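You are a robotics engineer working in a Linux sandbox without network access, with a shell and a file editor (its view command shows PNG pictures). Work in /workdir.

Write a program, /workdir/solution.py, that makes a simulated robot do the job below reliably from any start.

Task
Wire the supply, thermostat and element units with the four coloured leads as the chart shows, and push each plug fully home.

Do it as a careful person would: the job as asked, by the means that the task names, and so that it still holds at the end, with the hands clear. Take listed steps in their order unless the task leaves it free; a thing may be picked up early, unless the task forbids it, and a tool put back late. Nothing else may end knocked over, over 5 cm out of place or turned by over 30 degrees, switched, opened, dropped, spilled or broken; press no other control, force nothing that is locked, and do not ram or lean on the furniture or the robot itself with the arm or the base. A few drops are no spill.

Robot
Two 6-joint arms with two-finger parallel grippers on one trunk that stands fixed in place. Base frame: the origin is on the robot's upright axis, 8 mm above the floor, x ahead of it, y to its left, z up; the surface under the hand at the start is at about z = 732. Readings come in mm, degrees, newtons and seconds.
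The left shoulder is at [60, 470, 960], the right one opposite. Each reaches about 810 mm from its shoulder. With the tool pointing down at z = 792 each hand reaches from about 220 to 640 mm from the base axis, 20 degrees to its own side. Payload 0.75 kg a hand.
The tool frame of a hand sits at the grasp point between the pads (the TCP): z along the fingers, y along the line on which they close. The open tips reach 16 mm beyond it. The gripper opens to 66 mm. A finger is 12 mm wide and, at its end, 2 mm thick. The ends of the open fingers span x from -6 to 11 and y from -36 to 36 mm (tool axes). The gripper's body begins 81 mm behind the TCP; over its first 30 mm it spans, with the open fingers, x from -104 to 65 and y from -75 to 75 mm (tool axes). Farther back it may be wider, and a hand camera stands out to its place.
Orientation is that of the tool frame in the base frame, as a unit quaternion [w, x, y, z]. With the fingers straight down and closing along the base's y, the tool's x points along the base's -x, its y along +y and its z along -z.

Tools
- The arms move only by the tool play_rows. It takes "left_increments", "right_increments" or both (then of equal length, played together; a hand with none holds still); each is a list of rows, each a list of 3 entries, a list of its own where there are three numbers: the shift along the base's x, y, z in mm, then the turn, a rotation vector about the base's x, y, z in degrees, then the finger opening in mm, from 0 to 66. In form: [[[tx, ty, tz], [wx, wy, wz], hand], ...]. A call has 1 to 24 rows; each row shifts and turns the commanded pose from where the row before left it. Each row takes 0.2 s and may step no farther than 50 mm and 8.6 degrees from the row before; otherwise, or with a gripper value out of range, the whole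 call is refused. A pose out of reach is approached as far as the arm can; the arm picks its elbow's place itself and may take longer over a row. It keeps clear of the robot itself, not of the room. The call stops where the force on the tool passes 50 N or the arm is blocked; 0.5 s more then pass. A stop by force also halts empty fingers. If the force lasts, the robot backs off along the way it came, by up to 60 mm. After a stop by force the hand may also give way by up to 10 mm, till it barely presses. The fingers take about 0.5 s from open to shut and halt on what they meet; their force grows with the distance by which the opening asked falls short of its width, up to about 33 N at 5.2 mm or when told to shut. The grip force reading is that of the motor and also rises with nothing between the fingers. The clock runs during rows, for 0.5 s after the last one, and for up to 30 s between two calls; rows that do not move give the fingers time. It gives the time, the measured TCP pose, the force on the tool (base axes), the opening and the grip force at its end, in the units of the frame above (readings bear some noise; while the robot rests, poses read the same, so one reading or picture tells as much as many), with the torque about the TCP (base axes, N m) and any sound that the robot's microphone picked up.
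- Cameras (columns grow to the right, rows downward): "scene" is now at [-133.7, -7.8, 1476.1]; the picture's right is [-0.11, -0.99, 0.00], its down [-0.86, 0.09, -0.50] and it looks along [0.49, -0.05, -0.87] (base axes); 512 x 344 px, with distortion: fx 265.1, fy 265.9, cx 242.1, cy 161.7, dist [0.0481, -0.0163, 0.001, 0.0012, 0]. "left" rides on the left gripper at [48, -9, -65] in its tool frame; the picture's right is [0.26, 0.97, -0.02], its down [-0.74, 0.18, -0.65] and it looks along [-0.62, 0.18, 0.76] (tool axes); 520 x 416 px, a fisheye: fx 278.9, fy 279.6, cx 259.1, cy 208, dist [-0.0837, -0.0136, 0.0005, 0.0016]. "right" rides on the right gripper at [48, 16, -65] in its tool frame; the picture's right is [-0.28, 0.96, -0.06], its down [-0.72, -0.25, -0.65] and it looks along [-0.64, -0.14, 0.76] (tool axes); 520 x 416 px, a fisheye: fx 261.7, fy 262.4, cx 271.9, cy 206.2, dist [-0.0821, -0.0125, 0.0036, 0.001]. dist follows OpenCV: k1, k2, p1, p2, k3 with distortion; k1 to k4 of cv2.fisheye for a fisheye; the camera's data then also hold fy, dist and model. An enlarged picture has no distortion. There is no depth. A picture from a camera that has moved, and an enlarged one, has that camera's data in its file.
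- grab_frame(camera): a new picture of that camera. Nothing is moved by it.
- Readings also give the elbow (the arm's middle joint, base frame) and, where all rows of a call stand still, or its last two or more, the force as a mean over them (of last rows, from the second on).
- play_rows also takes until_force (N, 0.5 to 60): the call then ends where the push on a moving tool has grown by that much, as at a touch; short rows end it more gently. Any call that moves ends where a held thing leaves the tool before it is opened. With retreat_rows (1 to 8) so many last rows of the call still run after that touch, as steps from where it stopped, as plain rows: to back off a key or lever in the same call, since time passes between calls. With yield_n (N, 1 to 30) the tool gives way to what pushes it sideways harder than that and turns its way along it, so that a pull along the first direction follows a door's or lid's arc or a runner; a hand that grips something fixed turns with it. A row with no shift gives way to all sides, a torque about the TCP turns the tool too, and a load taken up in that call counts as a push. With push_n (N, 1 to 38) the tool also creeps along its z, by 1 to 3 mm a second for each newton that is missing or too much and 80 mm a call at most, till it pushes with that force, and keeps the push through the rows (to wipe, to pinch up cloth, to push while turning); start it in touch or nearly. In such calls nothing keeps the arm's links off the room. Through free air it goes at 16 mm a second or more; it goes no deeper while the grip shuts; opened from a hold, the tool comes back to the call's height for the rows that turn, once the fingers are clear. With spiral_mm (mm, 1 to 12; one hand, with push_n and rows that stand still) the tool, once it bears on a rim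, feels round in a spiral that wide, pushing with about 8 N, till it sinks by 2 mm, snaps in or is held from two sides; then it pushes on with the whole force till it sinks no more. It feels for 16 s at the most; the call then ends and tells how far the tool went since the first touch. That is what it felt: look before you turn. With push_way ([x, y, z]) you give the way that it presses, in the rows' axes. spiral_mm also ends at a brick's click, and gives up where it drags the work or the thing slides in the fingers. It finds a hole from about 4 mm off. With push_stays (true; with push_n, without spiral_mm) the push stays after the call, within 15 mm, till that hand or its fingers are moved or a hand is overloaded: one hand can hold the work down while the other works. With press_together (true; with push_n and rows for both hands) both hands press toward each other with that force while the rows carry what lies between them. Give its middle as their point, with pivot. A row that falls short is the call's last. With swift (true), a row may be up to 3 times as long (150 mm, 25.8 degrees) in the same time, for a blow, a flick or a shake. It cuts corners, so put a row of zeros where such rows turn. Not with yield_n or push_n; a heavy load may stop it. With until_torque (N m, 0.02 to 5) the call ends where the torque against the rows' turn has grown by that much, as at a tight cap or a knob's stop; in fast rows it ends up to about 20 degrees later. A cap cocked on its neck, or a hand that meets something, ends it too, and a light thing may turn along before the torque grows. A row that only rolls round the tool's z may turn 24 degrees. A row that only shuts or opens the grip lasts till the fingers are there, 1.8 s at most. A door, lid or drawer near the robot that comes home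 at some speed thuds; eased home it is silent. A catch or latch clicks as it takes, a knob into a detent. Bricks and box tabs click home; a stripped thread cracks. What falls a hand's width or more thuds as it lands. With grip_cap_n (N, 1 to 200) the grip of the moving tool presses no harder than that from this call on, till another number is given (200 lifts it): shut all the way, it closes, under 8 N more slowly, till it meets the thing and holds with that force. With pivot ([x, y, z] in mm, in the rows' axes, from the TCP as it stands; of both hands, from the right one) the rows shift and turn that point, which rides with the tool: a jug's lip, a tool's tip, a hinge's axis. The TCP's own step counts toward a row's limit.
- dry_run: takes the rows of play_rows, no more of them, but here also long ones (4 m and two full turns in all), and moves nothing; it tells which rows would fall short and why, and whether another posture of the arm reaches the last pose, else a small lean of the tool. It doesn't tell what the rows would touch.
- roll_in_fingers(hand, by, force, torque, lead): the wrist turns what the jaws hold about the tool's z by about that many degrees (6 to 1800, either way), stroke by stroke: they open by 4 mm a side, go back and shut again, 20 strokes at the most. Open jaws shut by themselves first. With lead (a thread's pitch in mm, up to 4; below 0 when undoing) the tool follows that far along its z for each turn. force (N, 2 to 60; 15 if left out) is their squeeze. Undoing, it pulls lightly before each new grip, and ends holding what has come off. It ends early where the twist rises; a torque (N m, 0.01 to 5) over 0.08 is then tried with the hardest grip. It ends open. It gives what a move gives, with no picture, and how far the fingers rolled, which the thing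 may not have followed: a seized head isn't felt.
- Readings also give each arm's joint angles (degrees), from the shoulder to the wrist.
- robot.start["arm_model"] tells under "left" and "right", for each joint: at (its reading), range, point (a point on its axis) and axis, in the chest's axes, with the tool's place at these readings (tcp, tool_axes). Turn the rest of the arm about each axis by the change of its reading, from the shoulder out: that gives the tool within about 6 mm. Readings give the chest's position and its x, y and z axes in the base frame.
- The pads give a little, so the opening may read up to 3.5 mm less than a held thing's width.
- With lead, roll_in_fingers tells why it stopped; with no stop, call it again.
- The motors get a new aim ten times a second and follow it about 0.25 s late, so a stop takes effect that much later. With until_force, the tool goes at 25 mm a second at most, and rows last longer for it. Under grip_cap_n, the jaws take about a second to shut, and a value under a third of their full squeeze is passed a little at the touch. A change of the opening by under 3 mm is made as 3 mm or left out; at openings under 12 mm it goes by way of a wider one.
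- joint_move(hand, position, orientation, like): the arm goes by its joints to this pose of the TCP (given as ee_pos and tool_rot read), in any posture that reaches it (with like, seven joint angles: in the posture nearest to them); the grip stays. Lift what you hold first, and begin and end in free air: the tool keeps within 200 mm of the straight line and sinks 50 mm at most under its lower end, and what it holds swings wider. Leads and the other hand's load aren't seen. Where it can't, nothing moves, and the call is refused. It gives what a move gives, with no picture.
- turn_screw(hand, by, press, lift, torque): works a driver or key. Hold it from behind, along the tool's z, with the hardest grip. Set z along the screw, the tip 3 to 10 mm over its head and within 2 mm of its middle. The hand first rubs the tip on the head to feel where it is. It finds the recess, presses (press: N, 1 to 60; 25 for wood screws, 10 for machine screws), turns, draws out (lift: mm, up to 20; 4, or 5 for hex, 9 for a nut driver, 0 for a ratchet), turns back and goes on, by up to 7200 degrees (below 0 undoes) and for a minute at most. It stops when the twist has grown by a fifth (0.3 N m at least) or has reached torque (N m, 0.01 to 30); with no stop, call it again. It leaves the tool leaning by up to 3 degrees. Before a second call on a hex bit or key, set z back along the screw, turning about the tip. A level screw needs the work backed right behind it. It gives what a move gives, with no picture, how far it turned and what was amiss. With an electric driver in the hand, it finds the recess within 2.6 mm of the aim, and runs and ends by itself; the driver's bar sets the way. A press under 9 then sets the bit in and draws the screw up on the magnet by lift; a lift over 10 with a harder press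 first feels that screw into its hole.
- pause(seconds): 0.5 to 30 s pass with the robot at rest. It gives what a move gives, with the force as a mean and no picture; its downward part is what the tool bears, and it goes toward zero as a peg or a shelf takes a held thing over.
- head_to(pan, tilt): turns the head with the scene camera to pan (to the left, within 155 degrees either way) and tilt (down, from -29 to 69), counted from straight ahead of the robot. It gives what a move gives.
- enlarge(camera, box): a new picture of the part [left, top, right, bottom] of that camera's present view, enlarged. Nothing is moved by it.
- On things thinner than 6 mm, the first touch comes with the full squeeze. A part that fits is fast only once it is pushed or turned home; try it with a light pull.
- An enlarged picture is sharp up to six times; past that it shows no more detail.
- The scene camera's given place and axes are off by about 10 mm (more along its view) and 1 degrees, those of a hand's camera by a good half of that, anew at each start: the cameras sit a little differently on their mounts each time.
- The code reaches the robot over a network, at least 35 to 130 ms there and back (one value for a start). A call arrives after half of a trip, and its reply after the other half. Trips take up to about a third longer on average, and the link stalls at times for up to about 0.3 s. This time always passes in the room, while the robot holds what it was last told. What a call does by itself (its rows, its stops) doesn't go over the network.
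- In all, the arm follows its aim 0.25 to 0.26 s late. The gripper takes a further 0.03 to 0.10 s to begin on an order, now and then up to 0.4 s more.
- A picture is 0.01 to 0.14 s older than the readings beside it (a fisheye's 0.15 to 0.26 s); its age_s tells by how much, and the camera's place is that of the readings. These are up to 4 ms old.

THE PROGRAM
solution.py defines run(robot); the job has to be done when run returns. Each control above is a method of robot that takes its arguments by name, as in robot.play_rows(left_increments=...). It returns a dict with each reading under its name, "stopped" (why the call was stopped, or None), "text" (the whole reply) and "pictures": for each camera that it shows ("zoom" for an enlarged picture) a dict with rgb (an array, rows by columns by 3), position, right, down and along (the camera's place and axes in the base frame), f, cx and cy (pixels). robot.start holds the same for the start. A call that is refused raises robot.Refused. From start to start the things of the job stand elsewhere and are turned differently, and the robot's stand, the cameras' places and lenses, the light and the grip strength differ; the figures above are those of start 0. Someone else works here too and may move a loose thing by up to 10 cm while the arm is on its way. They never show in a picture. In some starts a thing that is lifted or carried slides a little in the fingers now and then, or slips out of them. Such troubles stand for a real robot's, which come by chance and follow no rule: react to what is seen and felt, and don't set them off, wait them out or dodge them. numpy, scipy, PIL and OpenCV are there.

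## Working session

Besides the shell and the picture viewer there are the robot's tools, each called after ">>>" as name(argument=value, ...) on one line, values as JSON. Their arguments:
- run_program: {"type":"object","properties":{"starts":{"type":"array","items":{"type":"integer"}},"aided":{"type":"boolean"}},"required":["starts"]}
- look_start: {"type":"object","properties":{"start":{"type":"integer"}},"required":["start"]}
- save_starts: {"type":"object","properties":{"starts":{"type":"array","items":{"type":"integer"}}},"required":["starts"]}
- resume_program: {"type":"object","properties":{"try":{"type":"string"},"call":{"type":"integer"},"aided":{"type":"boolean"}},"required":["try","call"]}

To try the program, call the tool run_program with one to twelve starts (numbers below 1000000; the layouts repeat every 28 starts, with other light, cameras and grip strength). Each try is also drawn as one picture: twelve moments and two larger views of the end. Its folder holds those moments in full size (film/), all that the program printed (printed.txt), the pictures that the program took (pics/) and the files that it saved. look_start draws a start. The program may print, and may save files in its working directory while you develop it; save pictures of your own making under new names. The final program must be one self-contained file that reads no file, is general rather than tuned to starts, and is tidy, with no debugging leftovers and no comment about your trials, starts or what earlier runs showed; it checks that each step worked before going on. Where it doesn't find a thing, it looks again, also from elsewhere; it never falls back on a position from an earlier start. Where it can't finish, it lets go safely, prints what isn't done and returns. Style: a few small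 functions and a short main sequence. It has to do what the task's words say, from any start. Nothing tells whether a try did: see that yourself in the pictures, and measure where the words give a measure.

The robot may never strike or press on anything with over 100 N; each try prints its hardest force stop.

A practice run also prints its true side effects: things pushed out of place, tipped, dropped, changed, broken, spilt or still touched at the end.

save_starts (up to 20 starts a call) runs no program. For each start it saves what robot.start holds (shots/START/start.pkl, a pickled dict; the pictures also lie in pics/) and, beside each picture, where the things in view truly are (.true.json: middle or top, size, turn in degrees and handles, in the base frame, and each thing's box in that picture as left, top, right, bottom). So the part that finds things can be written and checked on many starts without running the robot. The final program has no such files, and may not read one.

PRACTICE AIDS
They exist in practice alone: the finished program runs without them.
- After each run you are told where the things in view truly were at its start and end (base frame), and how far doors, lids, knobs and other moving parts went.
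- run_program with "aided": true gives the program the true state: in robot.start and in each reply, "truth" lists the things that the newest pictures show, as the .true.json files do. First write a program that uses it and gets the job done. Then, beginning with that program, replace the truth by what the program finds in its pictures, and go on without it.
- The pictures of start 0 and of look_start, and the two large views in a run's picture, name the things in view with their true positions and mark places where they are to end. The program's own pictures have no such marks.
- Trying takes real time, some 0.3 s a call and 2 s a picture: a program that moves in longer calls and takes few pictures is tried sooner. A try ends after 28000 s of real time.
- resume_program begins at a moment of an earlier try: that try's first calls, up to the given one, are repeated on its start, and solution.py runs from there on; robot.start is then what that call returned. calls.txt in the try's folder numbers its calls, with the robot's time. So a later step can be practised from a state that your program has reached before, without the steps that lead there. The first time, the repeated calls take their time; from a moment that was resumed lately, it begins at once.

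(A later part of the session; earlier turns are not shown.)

```bash
cd /workdir && cat src/50_plan.py
```

```text
# ---------------------------------------------------------------- choosing the next move

PAD = (3.0, 0.0, 12.5)       # the point between the fingertips that comes onto a plug's axis
WIDE, NARROW = 40.0, 23.0    # finger openings for looking and for passing over a plug
RAKE = 100.0                 # the length of a stroke that draws a cord off the units

# A loose end of a lead: the socket it is meant for, where it is, and its plug's pose if that shows.
End = namedtuple("End", "colour socket place plug")

# A hand meets a lead at spot, gap mm from an end, standing at stance in that spot's frame. Its
# purpose is to "plug" that end in, to "lay" it elsewhere or to "rake" its cord off the units.
Move = namedtuple("Move", "cost arm spot stance gap end purpose")


class Job:
    """What is known about the work and how far it has got."""

    def __init__(self, head, arms):
        self.head, self.arms, self.rig = head, arms, calibrate(head, arms)
        self.wiring = read_chart(head, self.rig)
        self.palette = survey([head, head], self.rig).palette
        self.filled, self.home, self.tried, self.pressed = set(), set(), [], []


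def hand_points(opening):
    """Points on the outside of the gripper, in its tool frame."""
    fingers = [(x, side * (opening / 2 + min(2 + 0.4 * back, 25)), 17 - back)
               for back in (0, 10, 22, 36, 50, 66, 85) for side in (-1, 1)
               for x in (max(-2 - 0.42 * back, -31), min(8 + 0.25 * back, 25))]
    rail = lattice((-36, -19, -2, 15), np.linspace(-75, 75, 7), (-72, -86, -100))
    camera, bracket = lattice(66, (-30, 30), -70), lattice((-122, -80), (-35, 0, 35), (-98, -140))
    return np.vstack([np.reshape(part, (-1, 3)) for part in (fingers, rail, camera, bracket)])


def fits(job, arm, tool, opening, own=None, margin=2.5):
    """Whether an arm reaches a pose with its hand clear of everything but its own socket's plug."""
    def clear(points, low, high):
        return norm(points - np.clip(points, low, high), axis=1).min() > margin

    units, knob = ((0, -238, -50), (110, 238, 54)), ((20, -30, 0), (110, 30, 92))
    chart, shelf = ((100, -300, 0), (400, 300, 400)), ((-90, 350, -50), (400, 900, 400))
    plugs = [((-42, job.rig.places[i] - 8, -8), (0, job.rig.places[i] + 8, 8))
             for i in job.filled - {own}]
    points = apply(tool, hand_points(opening))
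    return (arm.reaches(tool) and clear(points, (-300, -700, 778), (198, 700, 842))
            and all(clear(apply(inv(job.rig.frame), points), *box)
                    for box in [units, knob, chart, shelf] + plugs))


def stances():
    """The ways for a hand to stand on a plug, with their costs, the best first."""
    for lean in (0, -8, 8, -15, 15):
        for tilt in (27, 21, 34, 18):
            stance = shift(z=0.5 + abs(lean) / 6) @ hand_pose(0, tilt, lean) @ inv(shift(*PAD))
            yield 2 * abs(lean) + abs(tilt - 27), stance


def squared(stance):
    """A stance after the plug has turned flat against the shut fingers."""
    plug = inv(stance)
    return inv(shift(plug[0, 3], 0, plug[2, 3]) @ turn(1, heading((plug[0, 0], -plug[2, 0]))))


def hover(spot, stance):
    return spot @ shift(-15, 0, 48) @ stance


def can_take(job, arm, spot, stance):
    return fits(job, arm, spot @ stance, NARROW) and fits(job, arm, hover(spot, stance), WIDE)


def seated(job, socket):
    return job.rig.socket(socket) @ shift(-BODY[0] * job.rig.scale)


def seat(job, arm, socket, stance, margin=2.5):
    """The pose of a plug in its socket, rolled as little as lets the arm reach it, or None."""
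    for lean, spare in ((0, 60), (8, 50), (15, 20), (21, 12), (27, 4), (0, 10)):
        plug = seated(job, socket) @ turn(0, -lean * arm.side)
        if (fits(job, arm, plug @ stance, 20, socket, margin)
                and arm.reaches(plug @ shift(spare) @ stance)):
            return plug
    return None


def direct_moves(job, plug, end):
    """For each arm that can do it, the best way to take a plug straight to its socket."""
    for arm in job.arms:
        for cost, stance in stances():
            held = squared(stance)
            goal = seat(job, arm, end.socket, held) if can_take(job, arm, plug, stance) else None
            swing = np.inf if goal is None else abs(arm.swing(plug @ stance, goal @ held))
            if swing < 220:
                cost += 60 * abs(goal[2, 1]) + 2 * max(swing - 180, 0)
                yield Move(cost, arm, plug, stance, 0, end, "plug")
                break


def shifting_moves(job, spot, gap, end):
    """For each arm that can do it, the best way to take hold of a lead to lay it elsewhere."""
    skews = (0, -30, 30) if gap else (0,)
    for arm in job.arms:
        for skew, (cost, stance), yaw in itertools.product(skews, stances(), (0, 180)):
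            stance = turn(2, yaw + skew) @ stance
            if can_take(job, arm, spot, stance):
                cost += yaw / 6 + abs(skew) - 0.05 * arm.side * job.rig.places[end.socket]
                yield Move(cost + 160 + gap / 2, arm, spot, stance, gap, end, "lay")
                break


def raking_moves(job, end):
    """The ways to get behind a cord that runs along the units: from the gaps between them."""
    stance = hand_pose(0, 36) @ inv(shift(*PAD))
    for arm, socket in itertools.product(job.arms, np.flatnonzero(np.diff(UNIT_PLACES))):
        spot = job.rig.frame @ shift(9, job.rig.places[socket:socket + 2].mean(), 7 - SOCKET_HEIGHT)
        if fits(job, arm, spot @ shift(-RAKE) @ stance, 0) and arm.reaches(spot @ stance):
            cost = 330 + norm(spot[:3, 3] - end.place) / 2 + norm(spot[:3, 3] - arm.shoulder) / 50
            yield Move(cost, arm, spot, stance, 0, end, "rake")


def anchors(job, colour):
    """The sockets in which a lead already sits."""
    return [job.rig.points[i] for i in job.filled if job.wiring[i] == colour]


def loose_ends(job, plan, colour):
    """The ends of a lead that are in no socket yet."""
    empty = [i for i, name in enumerate(job.wiring) if name == colour and i not in job.filled]
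    ends = [(plug[:3, 3], plug) for plug in (plan.plugs(colour) if empty else ())
            if all(norm(plug[:3, 3] - anchor) > 55 for anchor in anchors(job, colour))][:len(empty)]
    shown = plan.grid[cv2.medianBlur(plan.masks[colour], 5) > 0]
    while len(shown) and len(ends) < len(empty):
        known = anchors(job, colour) + [place for place, _ in ends] + [shown[len(shown) // 2]]
        points, along = plan.trace(colour, known[0])
        ends.append((points[along.argmax()], None))
    ends.sort(key=lambda end: -end[0][1])
    return [End(colour, socket, *end) for socket, end in zip(empty, ends)]


def cord_spots(job, plan, end):
    """Free pieces of cord that lie on the table, each with the length of lead from an end."""
    points, along = plan.trace(end.colour, end.place)
    free = plan.at(plan.room(end.colour), points) > 11
    for anchor in anchors(job, end.colour):
        free &= along < along[norm(points - anchor, axis=1).argmin()] - 100
    for gap in range(38, 330, 12):
        for point in points[free & (abs(along - gap) < 3)][:1]:
            spot, toward = plan.cord(end.colour, point), points[abs(along - gap + 20).argmin()]
            if spot is not None:
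                yield spot @ turn(2, 0 if spot[:3, 0] @ (toward - point) > 0 else 180), gap


def clearance(plan, end, xs, ys, thickness=1):
    """How near other leads come to these points of a plug."""
    return plan.at(plan.room(end.colour, thickness), apply(end.plug, lattice(xs, ys, 0))).min()


def end_moves(job, plan, end):
    """The moves that bring an end of a lead into its socket, or nearer to that."""
    tugs = (move for spot, gap in cord_spots(job, plan, end)
            for move in shifting_moves(job, spot, gap, end))
    yield from itertools.islice(tugs, 8)
    if end.plug is not None and clearance(plan, end, (-5, 0, 5), (-11, 11), 7) > 2:
        crowding = (8 * max(6 - clearance(plan, end, (-5, 0, 5), (-11, 11)), 0)
                    + 10 * max(4 - clearance(plan, end, range(-20, 32, 2), 0), 0)
                    + 260 * (clearance(plan, end, range(-11, 12, 2), (-4, 0, 4), 2) < 1.5))
        for move in (*direct_moves(job, end.plug, end), *shifting_moves(job, end.plug, 0, end)):
            yield move._replace(cost=move.cost + crowding)


def staleness(job, move):
    """The cost of doing again what has not brought an end home so far."""
    return sum(110 * (norm((move.spot - earlier.spot)[:, 3]) < 15)
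               + 40 * ("plug" not in (move.purpose, earlier.purpose))
               for earlier in job.tried if earlier.end.socket == move.end.socket)


def lead_moves(job, plan, colour):
    """The moves for a lead. First come a lead that is begun and an end that is cornered against
    the units. Then leads near the units go before others come to hang over them, and of two ends
    that one which leaves less slack behind it."""
    ends = loose_ends(job, plan, colour)
    for end, other in zip(ends, ends[::-1]):
        moves, depth = list(end_moves(job, plan, end)), job.rig.before(end.place)
        cornered = depth < 60 and all(move.purpose != "plug" for move in moves)
        waiting = np.interp(min(depth, job.rig.before(other.place)), (0, 190, 320), (300, 600, 630))
        slack = norm(end.place - other.place) - norm(job.rig.points[end.socket] - other.place)
        extra = 0 if end is other or cornered else waiting + 0.7 * max(slack + 30, 0)
        for move in moves + list(raking_moves(job, end) if cornered else ()):
            yield move._replace(cost=move.cost + extra + staleness(job, move))


def next_move(job, plan):
    moves = [move for colour in job.palette for move in lead_moves(job, plan, colour)]
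    return min(moves, key=lambda move: move.cost, default=None)


def layings(job, move):
    """Places at which to lay what a move holds, each with a cost and the plug's pose after it."""
    for x, y in itertools.product(range(-220, -70, 20), range(-260, 261, 20)):
        place = job.rig.frame @ shift(x, y, 7 - SOCKET_HEIGHT)
        if move.gap < 70 and move.end.plug is not None:
            for yaw in range(-150, 181, 30):
                plug = place @ turn(2, yaw)
                way = norm(plug[:3, 3] - move.end.place)
                yield abs(way - 70) / 12 + abs(yaw) / 20, plug @ shift(-move.gap), plug
        else:
            back = move.end.place - place[:3, 3]
            spot = shift(*place[:3, 3]) @ turn(2, heading(back))
            plug = spot @ shift(min(move.gap, norm(back)))
            x, y, _ = apply(inv(job.rig.socket(move.end.socket)), plug[:3, 3])
            yield abs(norm(back) - move.gap - 110) / 5 + abs(x + 150) / 3 + abs(y) / 12, spot, plug


def resting_place(job, plan, move):
    """Where to lay down what a move has taken, so that its plug comes to lie free and in reach."""
    room, places, second_best = plan.room(move.end.colour), [], []
    for cost, spot, plug in layings(job, move):
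        cost += norm(difference(spot, move.spot)[3:]) / 15
        cost -= min(plan.at(room, apply(plug, lattice((-30, -15, 0, 15, 30), 0, 0))).min(), 30)
        for anchor in anchors(job, move.end.colour):
            span = max(norm(job.rig.points[move.end.socket] - anchor) + 30, 240) - move.gap
            span = max(norm(move.spot[:3, 3] - anchor), span)
            cost += 3 * max(norm(spot[:3, 3] - anchor) - span, 0)
        places.append((cost, spot, plug))
    for _, spot, plug in sorted(places, key=lambda place: place[0]):
        if (can_take(job, move.arm, spot, move.stance)
                and abs(move.arm.swing(move.spot @ move.stance, spot @ move.stance)) < 185):
            second_best.append(spot)
            if move.gap >= 70 or move.end.plug is None or all(
                    any(direct_moves(job, shift(y=y) @ plug @ turn(2, yaw), move.end))
                    for y, yaw in itertools.product((-15, 15), (-25, 25))):
                return spot
    return (second_best + [move.spot])[0]
```

```bash
cd /workdir && cat src/60_act.py; cat dev/build.py
```

```text
# ---------------------------------------------------------------- handling the leads

TRAVEL_HEIGHT, CARRY_HEIGHT = 175.0, 92.0   # of the tool above the table
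PUSH_LIMIT, GIVE_LIMIT = 34.0, 76.0         # of a push, and of how far the arm yields under it
SEARCH = [(0, 0)] * 2 + [(radius * np.sin(angle), radius * np.cos(angle))
                         for radius, count in ((1.6, 6), (3.2, 8), (4.8, 12))
                         for angle in np.linspace(0, 2 * np.pi, count, endpoint=False)]


def at_height(job, tool, height):
    return shift(z=job.rig.table + height - tool[2, 3]) @ tool


def aloft(job, arm, tool, height):
    """A pose brought to a height, or as near to that as the arm reaches."""
    while height > 80 and not arm.reaches(at_height(job, tool, height)):
        height -= 15
    return at_height(job, tool, height)


def see_plug(job, picture, colour, guess, spread, least_match=0.28):
    """The exact pose of a plug that a picture shows near a guess, or None."""
    shade = tint(picture, tuned(job.palette, colour, picture, guess)[colour])
    plug, match = fit_plug(picture, shade, guess, np.array(spread, float), job.rig.scale)
    return plug if match > least_match else None


def see_cord(job, picture, colour, guess):
    """The exact pose of a piece of cord that a picture shows near a guess, or None. As it may be
    in the air, it is sought along the scene camera's line of sight."""
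    sight_line, found = (job.head.eye() - guess)[:3, 3], []
    for height in range(-4, 60, 12):
        spot = shift(*sight_line * height / sight_line[2]) @ guess
        grid = apply(spot, lattice(np.arange(-40, 41), np.arange(-40, 41), 0))
        plan = Plan(grid, flatten(picture, grid), tuned(job.palette, colour, picture, spot))
        cord = plan.cord(colour, spot[:3, 3])
        if cord is not None:
            cord = cord @ turn(2, 180 * (cord[:, 0] @ guess[:, 0] < 0))
            found.append((norm((cord - spot)[:3, 3]) + height / 5, cord))
    return min(found, key=lambda pair: pair[0])[1] if found else None


def locate(job, move):
    """Where to grip the plug or cord, as the hand's camera now sees it from just above."""
    around = lattice((-42, 42), (-32, 32), (0, 25 if move.gap else 0))
    picture = look(move.arm, apply(move.spot, around))
    spot = (see_cord(job, picture, move.end.colour, move.spot) if move.gap else
            see_plug(job, picture, move.end.colour, move.spot, (4, 4, 0.8, 8, 5, 10)))
    limits = (40, 40, 40) if move.gap else (14, 14, 30)
    if spot is None or np.any(abs(difference(spot, move.spot))[[0, 1, 5]] > limits):
        raise Setback(f"the {move.end.colour} lead no longer lies where it was seen")
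    height = max(job.rig.table + 5, spot[2, 3] - 15) if move.gap else job.rig.table + 7
    level = shift(*spot[:2, 3], height) @ turn(2, heading(spot[:, 0]))
    dip = np.degrees(np.arcsin(-spot[2, 0]))
    nose_down = level @ shift(-0.3 * dip, 0, 0.25 * dip) @ turn(1, dip)
    return nose_down if dip > 7 and fits(job, move.arm, nose_down @ move.stance, NARROW) else level


def close_on(job, arm, tool, opening):
    """Lower the open fingers to a pose and shut them; give the width of what they hold."""
    arm.move(shift(z=19) @ tool, opening, step=15)
    arm.glide(tool, np.array([0, 0, -1.0]), 12.5)
    return arm.grip(0) / job.rig.scale


def take(job, plan, move):
    """Grip a cord or a plug. A plug that feels too wide is taken anew higher up, in case a cord
    was caught with it; with no cord near, it may be held across its edges."""
    arm, above = move.arm, hover(move.spot, move.stance)
    arm.move(aloft(job, arm, above, TRAVEL_HEIGHT), WIDE, step=45)
    arm.move(above)
    spot = locate(job, move)
    opening = 15 + 12 * abs(move.stance[0, 1]) if move.gap else NARROW
    width = close_on(job, arm, spot @ move.stance, opening)
    if not move.gap and width > 13.45:
        arm.grip(NARROW + 2)
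        width = close_on(job, arm, spot @ shift(z=3.5) @ move.stance, NARROW + 2 * (width > 16))
    alone = not move.gap and clearance(plan, move.end, range(-12, 13, 4), (-11, 11)) > 5
    if not (width < 4.5 if move.gap else 11.3 < width < (19.5 if alone else 14.9)):
        arm.grip(NARROW)
        raise Setback("the fingers did not close on what they should")


def draw_out(job, plan, move):
    """Draw a gripped plug back from under any cord that lies across it."""
    if not move.gap and clearance(plan, move.end, range(0, 34, 2), 0) < 3:
        tool = shift(*move.spot[:3, :3] @ (-36, 0, 4)) @ move.arm.tool()
        if fits(job, move.arm, tool, NARROW):
            move.arm.move(tool, step=10)


def hangs(job, plan, end, anchor):
    """Whether a lead runs straight from its plugged end over the table's front edge."""
    ahead, aside, _ = (anchor - end.place) @ job.rig.frame[:3, :3]
    return (end.plug is None and ahead > 200 and abs(aside) < 120
            and plan.trace(end.colour, anchor)[1].max() < 1.35 * ahead)


def haul(job, move, anchor):
    """Swing a gripped cord up over its plugged end and down to the side. That draws a plug which
    hangs over the table's edge up onto it, and does not push it back."""
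    arm, radius = move.arm, min(norm(move.spot[:3, 3] - anchor) - 58, 215)
    side = np.sign(job.rig.points[move.end.socket][1] - anchor[1])
    yaw = heading(-arm.tool()[:, 0])
    arm.move(at_height(job, arm.tool(), CARRY_HEIGHT), step=20)
    for angle in (0, 30, 60, 85):
        place = anchor + (job.rig.frame @ turn(0, -side * angle))[:3, :3] @ (-75, 0, radius)
        outward = heading(place - arm.shoulder)
        for tilt in (30, 10):
            tool = shift(*place) @ turn(2, outward) @ turn(1, -tilt) @ hand_pose(yaw - outward, 0)
            if fits(job, arm, tool, NARROW):
                arm.move(tool, step=15)
                break


def rake(job, move):
    """Set the shut fingers down behind a cord and draw it into the open."""
    arm, tool = move.arm, move.spot @ move.stance
    arm.move(aloft(job, arm, tool, TRAVEL_HEIGHT), 0, step=45)
    close_on(job, arm, tool, 0)
    arm.glide(job.rig.shift(-RAKE) @ tool, -job.rig.way, RAKE)
    arm.move(job.rig.shift(18, 0, 12) @ arm.tool(), step=10)


def carry(job, arm, goal):
    """Lift what the hand holds over the other cords, and bring it down at a goal. It is turned
    only where the hand is clear of the units and the slack is far from the table's edge."""
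    width, tool = arm.value("width"), at_height(job, arm.tool(), CARRY_HEIGHT)
    x, y, _ = apply(inv(job.rig.frame), tool[:3, 3])
    inward = job.rig.frame[:3, :3] @ (np.clip(x, -115, -75) - x, min(240 - y, 0), 0)
    stages = [tool] + [stage for stage in (shift(*part * inward) @ tool for part in (1, 0.7, 0.4))
                       if arm.reaches(stage) and inward.any()][:1]
    for stage in stages + [at_height(job, goal, CARRY_HEIGHT), goal]:
        arm.move(stage, step=20)
        if arm.value("width") < 0.5 * width - 0.5:
            raise Setback("the lead slipped from the fingers")


def held_stance(job, arm, colour, stance):
    """How the hand stands on the plug that it holds, as its camera sees it, or None."""
    guess = arm.tool() @ inv(stance)
    picture = look(arm, apply(guess, lattice((-34, 28), (-14, 14), (-11, 11))))
    roll = np.interp(arm.value("width") / job.rig.scale, (14, 17), (1.5, 25))
    plug = see_plug(job, picture, colour, guess, (2.5, 0.6, 1.8, roll, 8, 0.8))
    return None if plug is None else squared(inv(plug) @ arm.tool())


def rocking(job, socket, step):
    """A slight tilt about a socket, another way at each step, which keeps a pin from binding."""
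    angle, middle = np.radians(100 * step), job.rig.socket(socket)
    return middle @ turn(1, -0.7 - 1.4 * np.cos(angle)) @ turn(2, 1.4 * np.sin(angle)) @ inv(middle)


def push_home(job, arm, socket, goal):
    """Push along a socket, harder and rocking while it resists; give whether the plug snapped in,
    and where its pin's tip is: how deep, and how far aside."""
    def place():
        return (arm.tool() - goal)[:3] @ tip @ job.rig.frame[:3, :3] + (pin, 0, 0)

    way, pin = job.rig.way, PIN * job.rig.scale
    tip = np.r_[np.add(PAD, 30 * way @ goal[:3, :3]), 1]
    give = norm((arm.aim_for(goal, way, 1) - arm.aim_for(goal, way))[:3, 3])
    aside, stalls, snapped = place()[1:], 0, False
    for _ in range(40):
        depth = place()[0]
        if 3.5 < depth < 9:
            aside = place()[1:]
        if stalls > (19 if depth > 4 else 2) or depth > pin + 5:
            break
        rock = stalls > 2 and not snapped
        stage = job.rig.shift(depth - pin + (1 if rock else 2.5), *aside) @ goal
        push = min(2.5 * stalls, GIVE_LIMIT / give, 10 if snapped else PUSH_LIMIT)
        try:
            arm.advance(rocking(job, socket, stalls) @ stage if rock else stage, way, push)
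        except Setback:
            stalls = np.inf
        if snapped and place()[0] < depth + 0.7:
            break
        snapped = snapped or "snap" in str(arm.reply.get("heard"))
        stalls += place()[0] < depth + 1.5
    return snapped, place()


def insert(job, arm, socket, stance):
    """Bring the held plug to its socket, feel for the hole and push; tell whether the pin is in.
    The arm keeps in mind by how much it missed the face and the hole."""
    rig = job.rig
    carry(job, arm, seat(job, arm, socket, stance) @ shift(-45) @ stance)
    for offset in SEARCH:
        stance = held_stance(job, arm, job.wiring[socket], stance)
        plug = None if stance is None else seat(job, arm, socket, stance, margin=0)
        if plug is None:
            return False
        goal = rig.shift(*arm.miss) @ plug @ stance
        touch = rig.shift(-PIN * rig.scale, *offset) @ goal
        arm.move(rig.shift(-20) @ touch)
        arm.glide(touch, rig.way, 15)
        snapped, tip = push_home(job, arm, socket, goal)
        if snapped:
            job.home.add(socket)
            arm.miss = arm.miss * (0.5, 1, 1) + tip * (0, 0.7, 0.7)
        if snapped or tip[0] > 6:
            job.filled.add(socket)
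        arm.relax()
        if socket in job.filled:
            return True
        arm.miss[0] = max(arm.miss[0] + min(tip[0], 0), -3)
        arm.move(rig.shift(-22) @ arm.tool(), step=12)
    return False


def make(job, plan, move):
    """Plug a lead's end in, or bring it to where that can be done next."""
    job.tried.append(move)
    if move.purpose == "rake":
        return rake(job, move)
    take(job, plan, move)
    for anchor in anchors(job, move.end.colour):
        if hangs(job, plan, move.end, anchor):
            return haul(job, move, anchor)
    draw_out(job, plan, move)
    if move.purpose == "lay" or not insert(job, move.arm, move.end.socket, squared(move.stance)):
        carry(job, move.arm, shift(z=3) @ resting_place(job, plan, move) @ move.stance)


def press_again(job, socket, gap):
    """Take a plug that is in its socket, by the look of it gap mm short of home, and push it on.
    One that looks flush counts as home when it goes no farther."""
    home, flush = seated(job, socket), gap < (2 if job.pressed.count(socket) > 1 else 0.3)
    job.pressed.append(socket)
    arms = sorted(job.arms, key=lambda arm: norm(home[:3, 3] - arm.shoulder))
    for arm, lean, tilt in itertools.product(arms, (14, 0, 25), (34, 27, 20)):
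        tool = home @ shift(-gap) @ hand_pose(0, tilt, -lean * arm.side) @ inv(shift(*PAD))
        if fits(job, arm, tool, NARROW, socket):
            arm.move(aloft(job, arm, tool, TRAVEL_HEIGHT), NARROW, step=45)
            if close_on(job, arm, tool, NARROW + 4) < 11.3:
                break
            if push_home(job, arm, socket, job.rig.shift(gap) @ arm.tool())[0] or flush:
                job.home.add(socket)
            arm.relax()
            return
    raise Setback(f"the plug in {SOCKET_NAMES[socket]} could not be gripped")


def withdraw(job, arm):
    """Let go, first lowering what hangs in the air, and clear the view. A hand that a cord holds
    back returns to where it last shut, since the cord was slack there."""
    tool = arm.tool()
    height, depth = tool[2, 3] - job.rig.table, job.rig.before(tool[:3, 3])
    if norm(difference(tool, arm.rest)) < 25:
        return
    lowered = at_height(job, tool, 26)
    if arm.opening < 1 < arm.value("width") and depth > 45 and height > 32 and arm.reaches(lowered):
        arm.move(lowered)
    arm.grip(min(arm.value("width") + 18, 30))
    try:
        arm.move(shift(*-38 * (height < 70) * tool[:3, 2]) @ arm.tool(), step=10)
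        arm.move(aloft(job, arm, arm.tool(), TRAVEL_HEIGHT), 66, step=25)
        arm.park()
    except Setback:
        if arm.opening > WIDE:
            arm.move(at_height(job, arm.origin, 75), step=20)
        raise


# ---------------------------------------------------------------- the whole job

ROUNDS = 45


def check_socket(job, picture, socket):
    """Note whether a plug has left its socket or stands proud of it; give by how much. Another
    cord that hangs in front of it makes that measure less sure."""
    home, colour = seated(job, socket), job.wiring[socket]
    body = apply(home, lattice(range(-17, 18), range(-6, 7), 0))
    masks = colour_masks(flatten(picture, body), job.palette)
    plug = see_plug(job, picture, colour, home, (5, 0.4, 0.2, 22, 1, 1), least_match=0.1)
    gone = plug is None or masks.pop(colour).mean() < 0.5
    gap = np.inf if gone else (home - plug)[:3, 3] @ job.rig.way
    if gone:
        job.filled.discard(socket)
    if gap > 2 + 20 * sum(masks.values()).mean():
        job.home.discard(socket)
    return gap


def check_sockets(job):
    """Look at the filled sockets; give those whose plugs are not home, each with its gap."""
    proud, around = {}, lattice((-60, 0), (-15, 15), (-10, 20))
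    for unit in set(UNIT_PLACES[sorted(job.filled)]):
        sockets = np.flatnonzero(UNIT_PLACES == unit)
        picture = look(job.head, [apply(job.rig.socket(i), around) for i in sockets])
        for socket in job.filled.intersection(sockets):
            gap = check_socket(job, picture, socket)
            if socket in job.filled - job.home:
                proud[socket] = gap
    return proud


def survey_by_hands(job):
    """A plan of the table from the hands' cameras, which see it from other sides."""
    for arm in job.arms:
        arm.move(job.rig.frame @ shift(-215, 185 * arm.side, 330) @ hand_pose(0, 4), 66, step=45)
    plan = survey(job.arms[::-1], job.rig, job.palette)
    for arm in job.arms:
        arm.park()
    return plan


def work(job):
    """Do the next thing that is needed; tell whether there was any."""
    for arm in job.arms:
        withdraw(job, arm)
    proud = check_sockets(job)
    if proud:
        press_again(job, *proud.popitem())
        return True
    if len(job.home) == len(job.wiring):
        return False
    plan = survey([job.head] * 2, job.rig, job.palette)
    move = next_move(job, plan)
    if move is None:
        plan = survey_by_hands(job)
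        move = next_move(job, plan)
    if move is not None:
        make(job, plan, move)
    return move is not None


def size_up(robot, troubles):
    """Find the units, the chart and the leads, if need be from more than one side."""
    arms = [Arm(robot, "left"), Arm(robot, "right")]
    for pan, tilt in ((0, 50), (5, 45), (-5, 55)):
        try:
            for arm in arms:
                arm.park()
            return Job(Head(robot, pan, tilt), arms)
        except troubles as trouble:
            print(f"Looking again: {trouble}.")
    raise Setback("the work could not be made out")


def wire(job, troubles):
    """Work until nothing is left to do, and leave the hands clear."""
    for _ in range(ROUNDS):
        try:
            if not work(job):
                return
        except troubles as trouble:
            print(f"Trying again: {trouble}.")
    for arm in job.arms:
        withdraw(job, arm)
    check_sockets(job)


def run(robot):
    troubles, home = (Setback, robot.Refused), set()
    try:
        job = size_up(robot, troubles)
        home = job.home
        wire(job, troubles)
    except troubles as trouble:
        print(f"Stopped: {trouble}.")
    missing = [name for socket, name in enumerate(SOCKET_NAMES) if socket not in home]
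    print(f"Not plugged home: {', '.join(missing)}." if missing else "All eight plugs are home.")
import sys,glob,os
a=[x for x in sys.argv[1:] if x!='--final']
t=''.join(open(f).read() for f in sorted(glob.glob('/workdir/src/*.py')))
t+=''.join('\n\n'+open(f).read() for f in a)
if '--final' not in sys.argv:
    t+=open('/workdir/dev/wrap.py').read()
    if os.path.exists('/workdir/dev/hooks.py'): t+=open('/workdir/dev/hooks.py').read()
open('/workdir/solution.py','w').write(t.rstrip()+'\n');compile(t,'solution.py','exec');print(len(t.splitlines()),'lines')
```

```bash
cd /workdir && cat src/30_plug.py src/40_table.py; cat dev/t45.py; cat dev/t25.py; cat dev/sub.py
```

```text
# ---------------------------------------------------------------- colours

USUAL_COLOURS = dict(red=1.1 + 0.05j, brown=0.6 + 0.3j, green=-0.25 + 0.7j, blue=-0.8 - 0.6j)


def chroma(rgb):
    """Colours as complex numbers, the angle being the hue; the picture's usual grey is zero."""
    light = np.log(cv2.GaussianBlur(rgb.astype(np.float32), (0, 0), 0.7) + 8)
    colours = light @ np.exp(2j * np.pi * np.arange(3) / 3).astype(np.complex64)
    greys = np.append(colours[(light.mean(2) > 3.7) & (abs(colours) < 0.3)], 0)
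    return colours - np.median(greys.real) - 1j * np.median(greys.imag)


def hue_gap(colours, other):
    return abs(np.angle(colours * np.conj(other), deg=True))


def colour_masks(colours, palette):
    """For each lead's colour, the pixels that show it."""
    soft = gaussian_filter(colours * abs(colours), 1.0)
    gaps = {name: hue_gap(soft, colour) for name, colour in palette.items()}
    least = np.minimum(np.min(list(gaps.values()), axis=0), 32)
    return {name: np.uint8((gap <= least) & (abs(colours) > 0.1 + 0.27 * abs(palette[name])))
            for name, gap in gaps.items()}


def learn_palette(colours):
    """The colours that the four leads have in this light."""
    colours, palette = colours[abs(colours) > 0.36], dict(USUAL_COLOURS)
    warm = np.angle(colours[hue_gap(colours, palette["brown"]) < 50])
    if len(warm) < 300:
        raise Setback("the leads are not in view")
    palette["red"], palette["brown"] = np.exp(1j * np.percentile(warm, (15, 90)))
    for _ in range(4):
        nearest = np.argmin([hue_gap(colours, colour) for colour in palette.values()], axis=0)
        for index, name in enumerate(palette):
            own = np.append(colours[nearest == index], USUAL_COLOURS[name])
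            palette[name] = own[abs(own) >= np.median(abs(own))].mean()
    return palette


def tuned(palette, name, picture, spot):
    """The palette with one colour as a picture shows it around a spot."""
    near = flatten(picture, apply(spot, lattice(np.arange(-10, 11), np.arange(-10, 11), 0)))
    own = near[abs(near / palette[name] - 1.1) < 0.5]
    return {**palette, name: own.mean()} if len(own) > 60 else palette


def tint(picture, colour):
    """How strongly each pixel of a picture shows a colour."""
    colours = chroma(picture.rgb)
    likeness = np.clip((38 - hue_gap(colours, colour)) / 18, 0, 1)
    return np.float32(np.minimum(abs(colours / colour), 1.2) * likeness)


def flatten(picture, points):
    """A picture's colours at a two-dimensional array of points."""
    colours = chroma(picture.rgb)
    return picture.sample(np.float32(np.dstack([colours.real, colours.imag])), points) @ (1, 1j)


def read_chart(head, rig):
    """The colour of each socket's lead, from the row of eight dots on the chart."""
    names = list(USUAL_COLOURS) * 2
    for half_width, vivid in itertools.product((290, 400), (0.3, 0.2, 0.4)):
        sheet = apply(rig.frame, lattice(240, (-half_width, half_width), (60, 220)))
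        picture = look(head, sheet)
        colours = chroma(picture.rgb)
        pixel = apply(inv(picture.pose), sheet)[..., 2].mean() / picture.focus
        inside = cv2.distanceTransform(np.uint8(abs(colours) > vivid), cv2.DIST_L2, 5) * pixel
        stats, centres = cv2.connectedComponentsWithStats(np.uint8(inside > 5.3))[2:]
        dots = centres[stats[:, 2:4].max(1) * pixel < 14]
        dots = dots[np.argsort(dots[:, 0])]
        for first, last in itertools.combinations(dots, 2):
            across = (last - first)[::-1] * (-1, 1) / norm(last - first)
            row = dots[abs((dots - first) @ across) * pixel < 4].round().astype(int)
            if len(row) == 8 and 280 < np.ptp(row[:, 0]) * pixel < 480:
                gaps = np.array([hue_gap(colours[row[:, 1], row[:, 0]], USUAL_COLOURS[name])
                                 for name in names]).T
                chosen = linear_sum_assignment(gaps ** 2)
                if gaps[chosen].max() < 35:
                    return [names[index] for index in chosen[1]]
    raise Setback("the chart could not be read")


# ---------------------------------------------------------------- a plug's exact pose

# A plug's frame lies in the middle of its body, x along the pin. These are its usual sizes, and
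# points on its two parts: the rounded body and the tapering sleeve behind it.
BODY, BEVEL, PIN = np.array([14.7, 6.86, 6.86]), 2.75, 16.0
BALL = np.array([p / norm(p) for p in itertools.product(range(-2, 3), repeat=3) if any(p)])
RING = np.array([turn(0, angle)[:3, 1] for angle in range(0, 360, 15)])
PARTS = ((lattice(*np.outer(BODY - BEVEL, (-1, 1)))[..., None, :] + BEVEL * BALL).reshape(-1, 3),
         np.vstack([4.45 * RING - (14.7, 0, 0), 2.8 * RING - (23.5, 0, 0)]))


def outline(picture, plug, scale):
    """Evenly spaced points, in a plug's frame, of its outline, and the picture's ways outward."""
    pixels = [np.float32(picture.project(apply(plug, part * scale))) for part in PARTS]
    hulls, result = [cv2.convexHull(part, returnPoints=False)[:, 0] for part in pixels], []
    for own, other in ((0, 1), (1, 0)):
        loop = np.c_[PARTS[own] * scale, pixels[own]][np.append(hulls[own], hulls[own][0])]
        length = np.r_[0, norm(np.diff(loop[:, 3:], axis=0), axis=1).cumsum()]
        stops = np.arange(0, length[-1], 0.7 * picture.zoom(plug))
        loop = np.transpose([np.interp(stops, length, column) for column in loop.T])
        out = (np.roll(loop, -1, 0) - np.roll(loop, 1, 0))[:, :2:-1] * (1, -1)
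        shown = [cv2.pointPolygonTest(pixels[other][hulls[other]], pixel, False) < 0
                 for pixel in loop[:, 3:]]
        result.append(np.c_[loop[:, :3], out / norm(out, axis=1, keepdims=True)][shown])
    return np.hsplit(np.vstack(result), [3])


def fit_plug(picture, shade, guess, spread, scale):
    """The plug's pose near a guess whose outline suits the edges of a tint, and how well it does.

    Poses are drawn again and again from around the best ones, on ever sharper edges.
    """
    random, mean, scatter = np.random.default_rng(0), np.zeros(6), 2 * np.eye(6)
    for reach in np.geomspace(2 + spread[1] / 4, 0.3, 12) * picture.zoom(guess):
        points, out = outline(picture, guess @ nudge(mean * spread), scale)
        draws = random.multivariate_normal(mean, scatter, 400)
        pixels = picture.project([apply(guess @ nudge(draw * spread), points) for draw in draws])
        soft = cv2.GaussianBlur(shade, (0, 0), reach / 2)
        inner, outer = (cv2.remap(soft, np.float32(pixels + side * out), None, cv2.INTER_LINEAR,
                                  borderMode=cv2.BORDER_REPLICATE) for side in (-reach, reach))
        match = ((inner - outer) / (0.4 + abs(inner - outer))).mean(1)
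        best = np.argsort(0.006 * (draws ** 2).sum(1) - match)[:40]
        mean, scatter = draws[best].mean(0), 0.8 * np.cov(draws[best].T) + 0.25 * scatter
    return guess @ nudge(mean * spread), match[best].mean()


# ---------------------------------------------------------------- the leads on the table

def table_colours(picture, rig, grid):
    """A picture's colours at points above the table; grey off it and where the units hide it."""
    points, eye = apply(inv(rig.frame), grid), apply(inv(rig.frame), picture.pose[:3, 3])
    shown = (abs(points[..., 1]) < 335) & (points[..., 0] > -292)
    for height in (-7, 20, 50, 90):
        sight_line = points + (eye - points) * height / (eye[2] - points[..., 2:])
        shown &= (sight_line[..., 0] < -2) | (abs(sight_line[..., 1]) > 242)
    return flatten(picture, grid) * shown


class Plan:
    """The leads as seen from above, on a millimetre grid at the height of a lying plug's axis."""

    def __init__(self, grid, colours, palette):
        self.grid, self.palette, self.masks = grid, palette, colour_masks(colours, palette)
        self.yaw = heading(grid[1, 0] - grid[0, 0])
        self.frame = shift(*grid[0, 0]) @ turn(2, self.yaw)

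    def at(self, image, points):
        cells = apply(inv(self.frame), points)[..., :2].round().astype(int)
        return image[tuple(np.moveaxis(np.clip(cells, 0, np.array(image.shape[:2]) - 1), -1, 0))]

    def others(self, colour):
        return np.uint8(sum(mask for name, mask in self.masks.items() if name != colour) > 0)

    def room(self, colour, thickness=1):
        """For each cell, the distance to the nearest part of another lead that is thicker."""
        free = cv2.medianBlur(1 - self.others(colour), 2 * thickness + 1)
        return cv2.distanceTransform(free, cv2.DIST_L2, 5)

    def plugs(self, colour):
        """Rough poses of the plugs of a colour, the plainest first."""
        dense, result = cv2.GaussianBlur(np.float32(self.masks[colour]), (0, 0), 5), []
        peaks = (dense == cv2.dilate(dense, np.ones((25, 25)))) & (dense > 0.52)
        found = [self.plug_near(colour, point) for point in self.grid[peaks]]
        for match, plug in sorted(found, key=lambda pair: -pair[0]):
            if match > 0.93 and all(norm((plug - other)[:3, 3]) > 12 for other in result):
                result.append(plug)
        return result

    def plug_near(self, colour, point):
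        """How well a plug fits near a point, and its pose; other cords may lie over it."""
        own = self.masks[colour]
        maybe = own + 0.5 * self.others(colour)
        zones = ((maybe, 1.0, lattice(np.arange(-15, 16, 2), np.arange(-9, 10, 2), 0)),
                 (maybe, 0.4, lattice(np.arange(-33, -16, 2), (-1.5, 0, 1.5), 0)),
                 (own, -0.3, lattice(np.arange(19, 28, 2), np.arange(-6, 7, 2), 0)),
                 (own, -0.3, lattice(np.arange(-30, -18, 2), (-8, -6, 6, 8), 0)),
                 (own, -0.5, lattice(np.arange(-14, 15, 4), (-14, -12, 12, 14), 0)))
        offsets, found = lattice(range(-8, 9, 2), range(-4, 5), 0).reshape(-1, 1, 1, 3), []
        for yaw in range(0, 360, 5):
            frame = shift(*point) @ turn(2, yaw)
            match = sum(weight * self.at(image, apply(frame, offsets + zone)).mean((1, 2))
                        for image, weight, zone in zones)
            found.append((match.max(), frame @ pose(offsets[match.argmax()].ravel())))
        return max(found, key=lambda pair: pair[0])

    def trace(self, colour, start):
        """Points all over a lead, and how far each lies from a start by way of the lead."""
        shown = cv2.medianBlur(self.masks[colour], 5)[::3, ::3] > 0
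        points = np.vstack([start, self.grid[::3, ::3][shown][:2500]])
        gaps = norm(points - points[:, None], axis=2) + 0.01
        links = np.where(gaps < 10, gaps, minimum_spanning_tree(gaps).toarray())
        return points, dijkstra(links, directed=False, indices=0)

    def cord(self, colour, near):
        """The pose of the bare, straight piece of cord next to a point, x along it, or None."""
        points = self.grid[self.masks[colour] > 0]
        gaps = norm(points - near, axis=1)
        if not np.any(gaps < 12):
            return None
        points, middle = points[gaps < 30], points[gaps.argmin()]
        middle = points[norm(points - middle, axis=1) < 7].mean(0)
        piece = points[norm(points - middle, axis=1) < 13]
        if len(piece) < 60:
            return None
        spreads, axes = np.linalg.eigh(np.cov(piece[:, :2].T))
        return shift(*middle) @ turn(2, heading(axes[:, 1])) if spreads[0] < 5.5 else None


def survey(cameras, rig, palette=None):
    """A plan of the table, its right half seen by one camera and its left half by the other."""
    grid = apply(rig.frame, lattice(np.arange(-300, 110), np.arange(-336, 336), 7 - SOCKET_HEIGHT))
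    colours = np.hstack([table_colours(look(camera, half[half[..., 0] > 205]), rig, half)
                         for camera, half in zip(cameras, np.hsplit(grid, 2))])
    return Plan(grid, colours, palette or learn_palette(colours))
"""planner's options at a recorded survey"""
from t25 import *
from t18 import mkjob
for i in sys.argv[1:]:
    plan,im,r=plan_at(i);job=mkjob(Rig(r['rig']),plan,r['filled']);print('#',i)
    for c in job.palette:
        ms=list(lead_moves(job,plan,c))
        for e in loose_ends(job,plan,c):
            b={}
            for m in ms:
                k=m.purpose+('' if m.purpose!='lay' else '0' if not m.gap else 'T')
                if m.end.socket==e.socket: b[k]=min(b.get(k,9999),round(m.cost))
            cl='' if e.plug is None else [round(float(clearance(plan,e,*a)),1) for a in (((-5,0,5),(-11,11),7),((-5,0,5),(-8,8),7),((-5,0,5),(-11,11)),(range(-11,12,2),(-4,0,4),2))]
            print(' ',c,e.socket,b,cl,[hangs(job,plan,e,a) for a in anchors(job,c)])
from t17 import *
import geo as _g
def plan_at(i,R=None):
    """survey that ends at call i"""
    a,b=i.split(':');R=R or recs('/workdir/runs/'+a.replace('/','_start'),'survey');R=[r for r in R if r['call']<=int(b)][-2:]
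    P=[rpic(r) for r in R];it=iter(P);_g.look=lambda *a:next(it);rig=Rig(R[0]['rig'])
    plan=survey([0,0],rig,R[0]['palette'])
    im=np.hstack([p.sample(p.rgb,h) for p,h in zip(P,np.hsplit(plan.grid,2))])[::-1,::-1,::-1]
    return plan,im,R[0]
if __name__=='__main__':
    ims=[]
    for i in sys.argv[1:]:
        plan,im,r=plan_at(i);ims.append(np.vstack([im[90:],draw(plan)[90:]]))
    cv2.imwrite('view/m.png',montage(ims,3,500,labels=sys.argv[1:]))
def sub(p,*pairs):
    p='/workdir/src/'+p;t=open(p).read()
    for a,b in zip(pairs[::2],pairs[1::2]):
        assert t.count(a)==1,(t.count(a),a)
        t=t.replace(a,b)
    open(p,'w').write(t)
```

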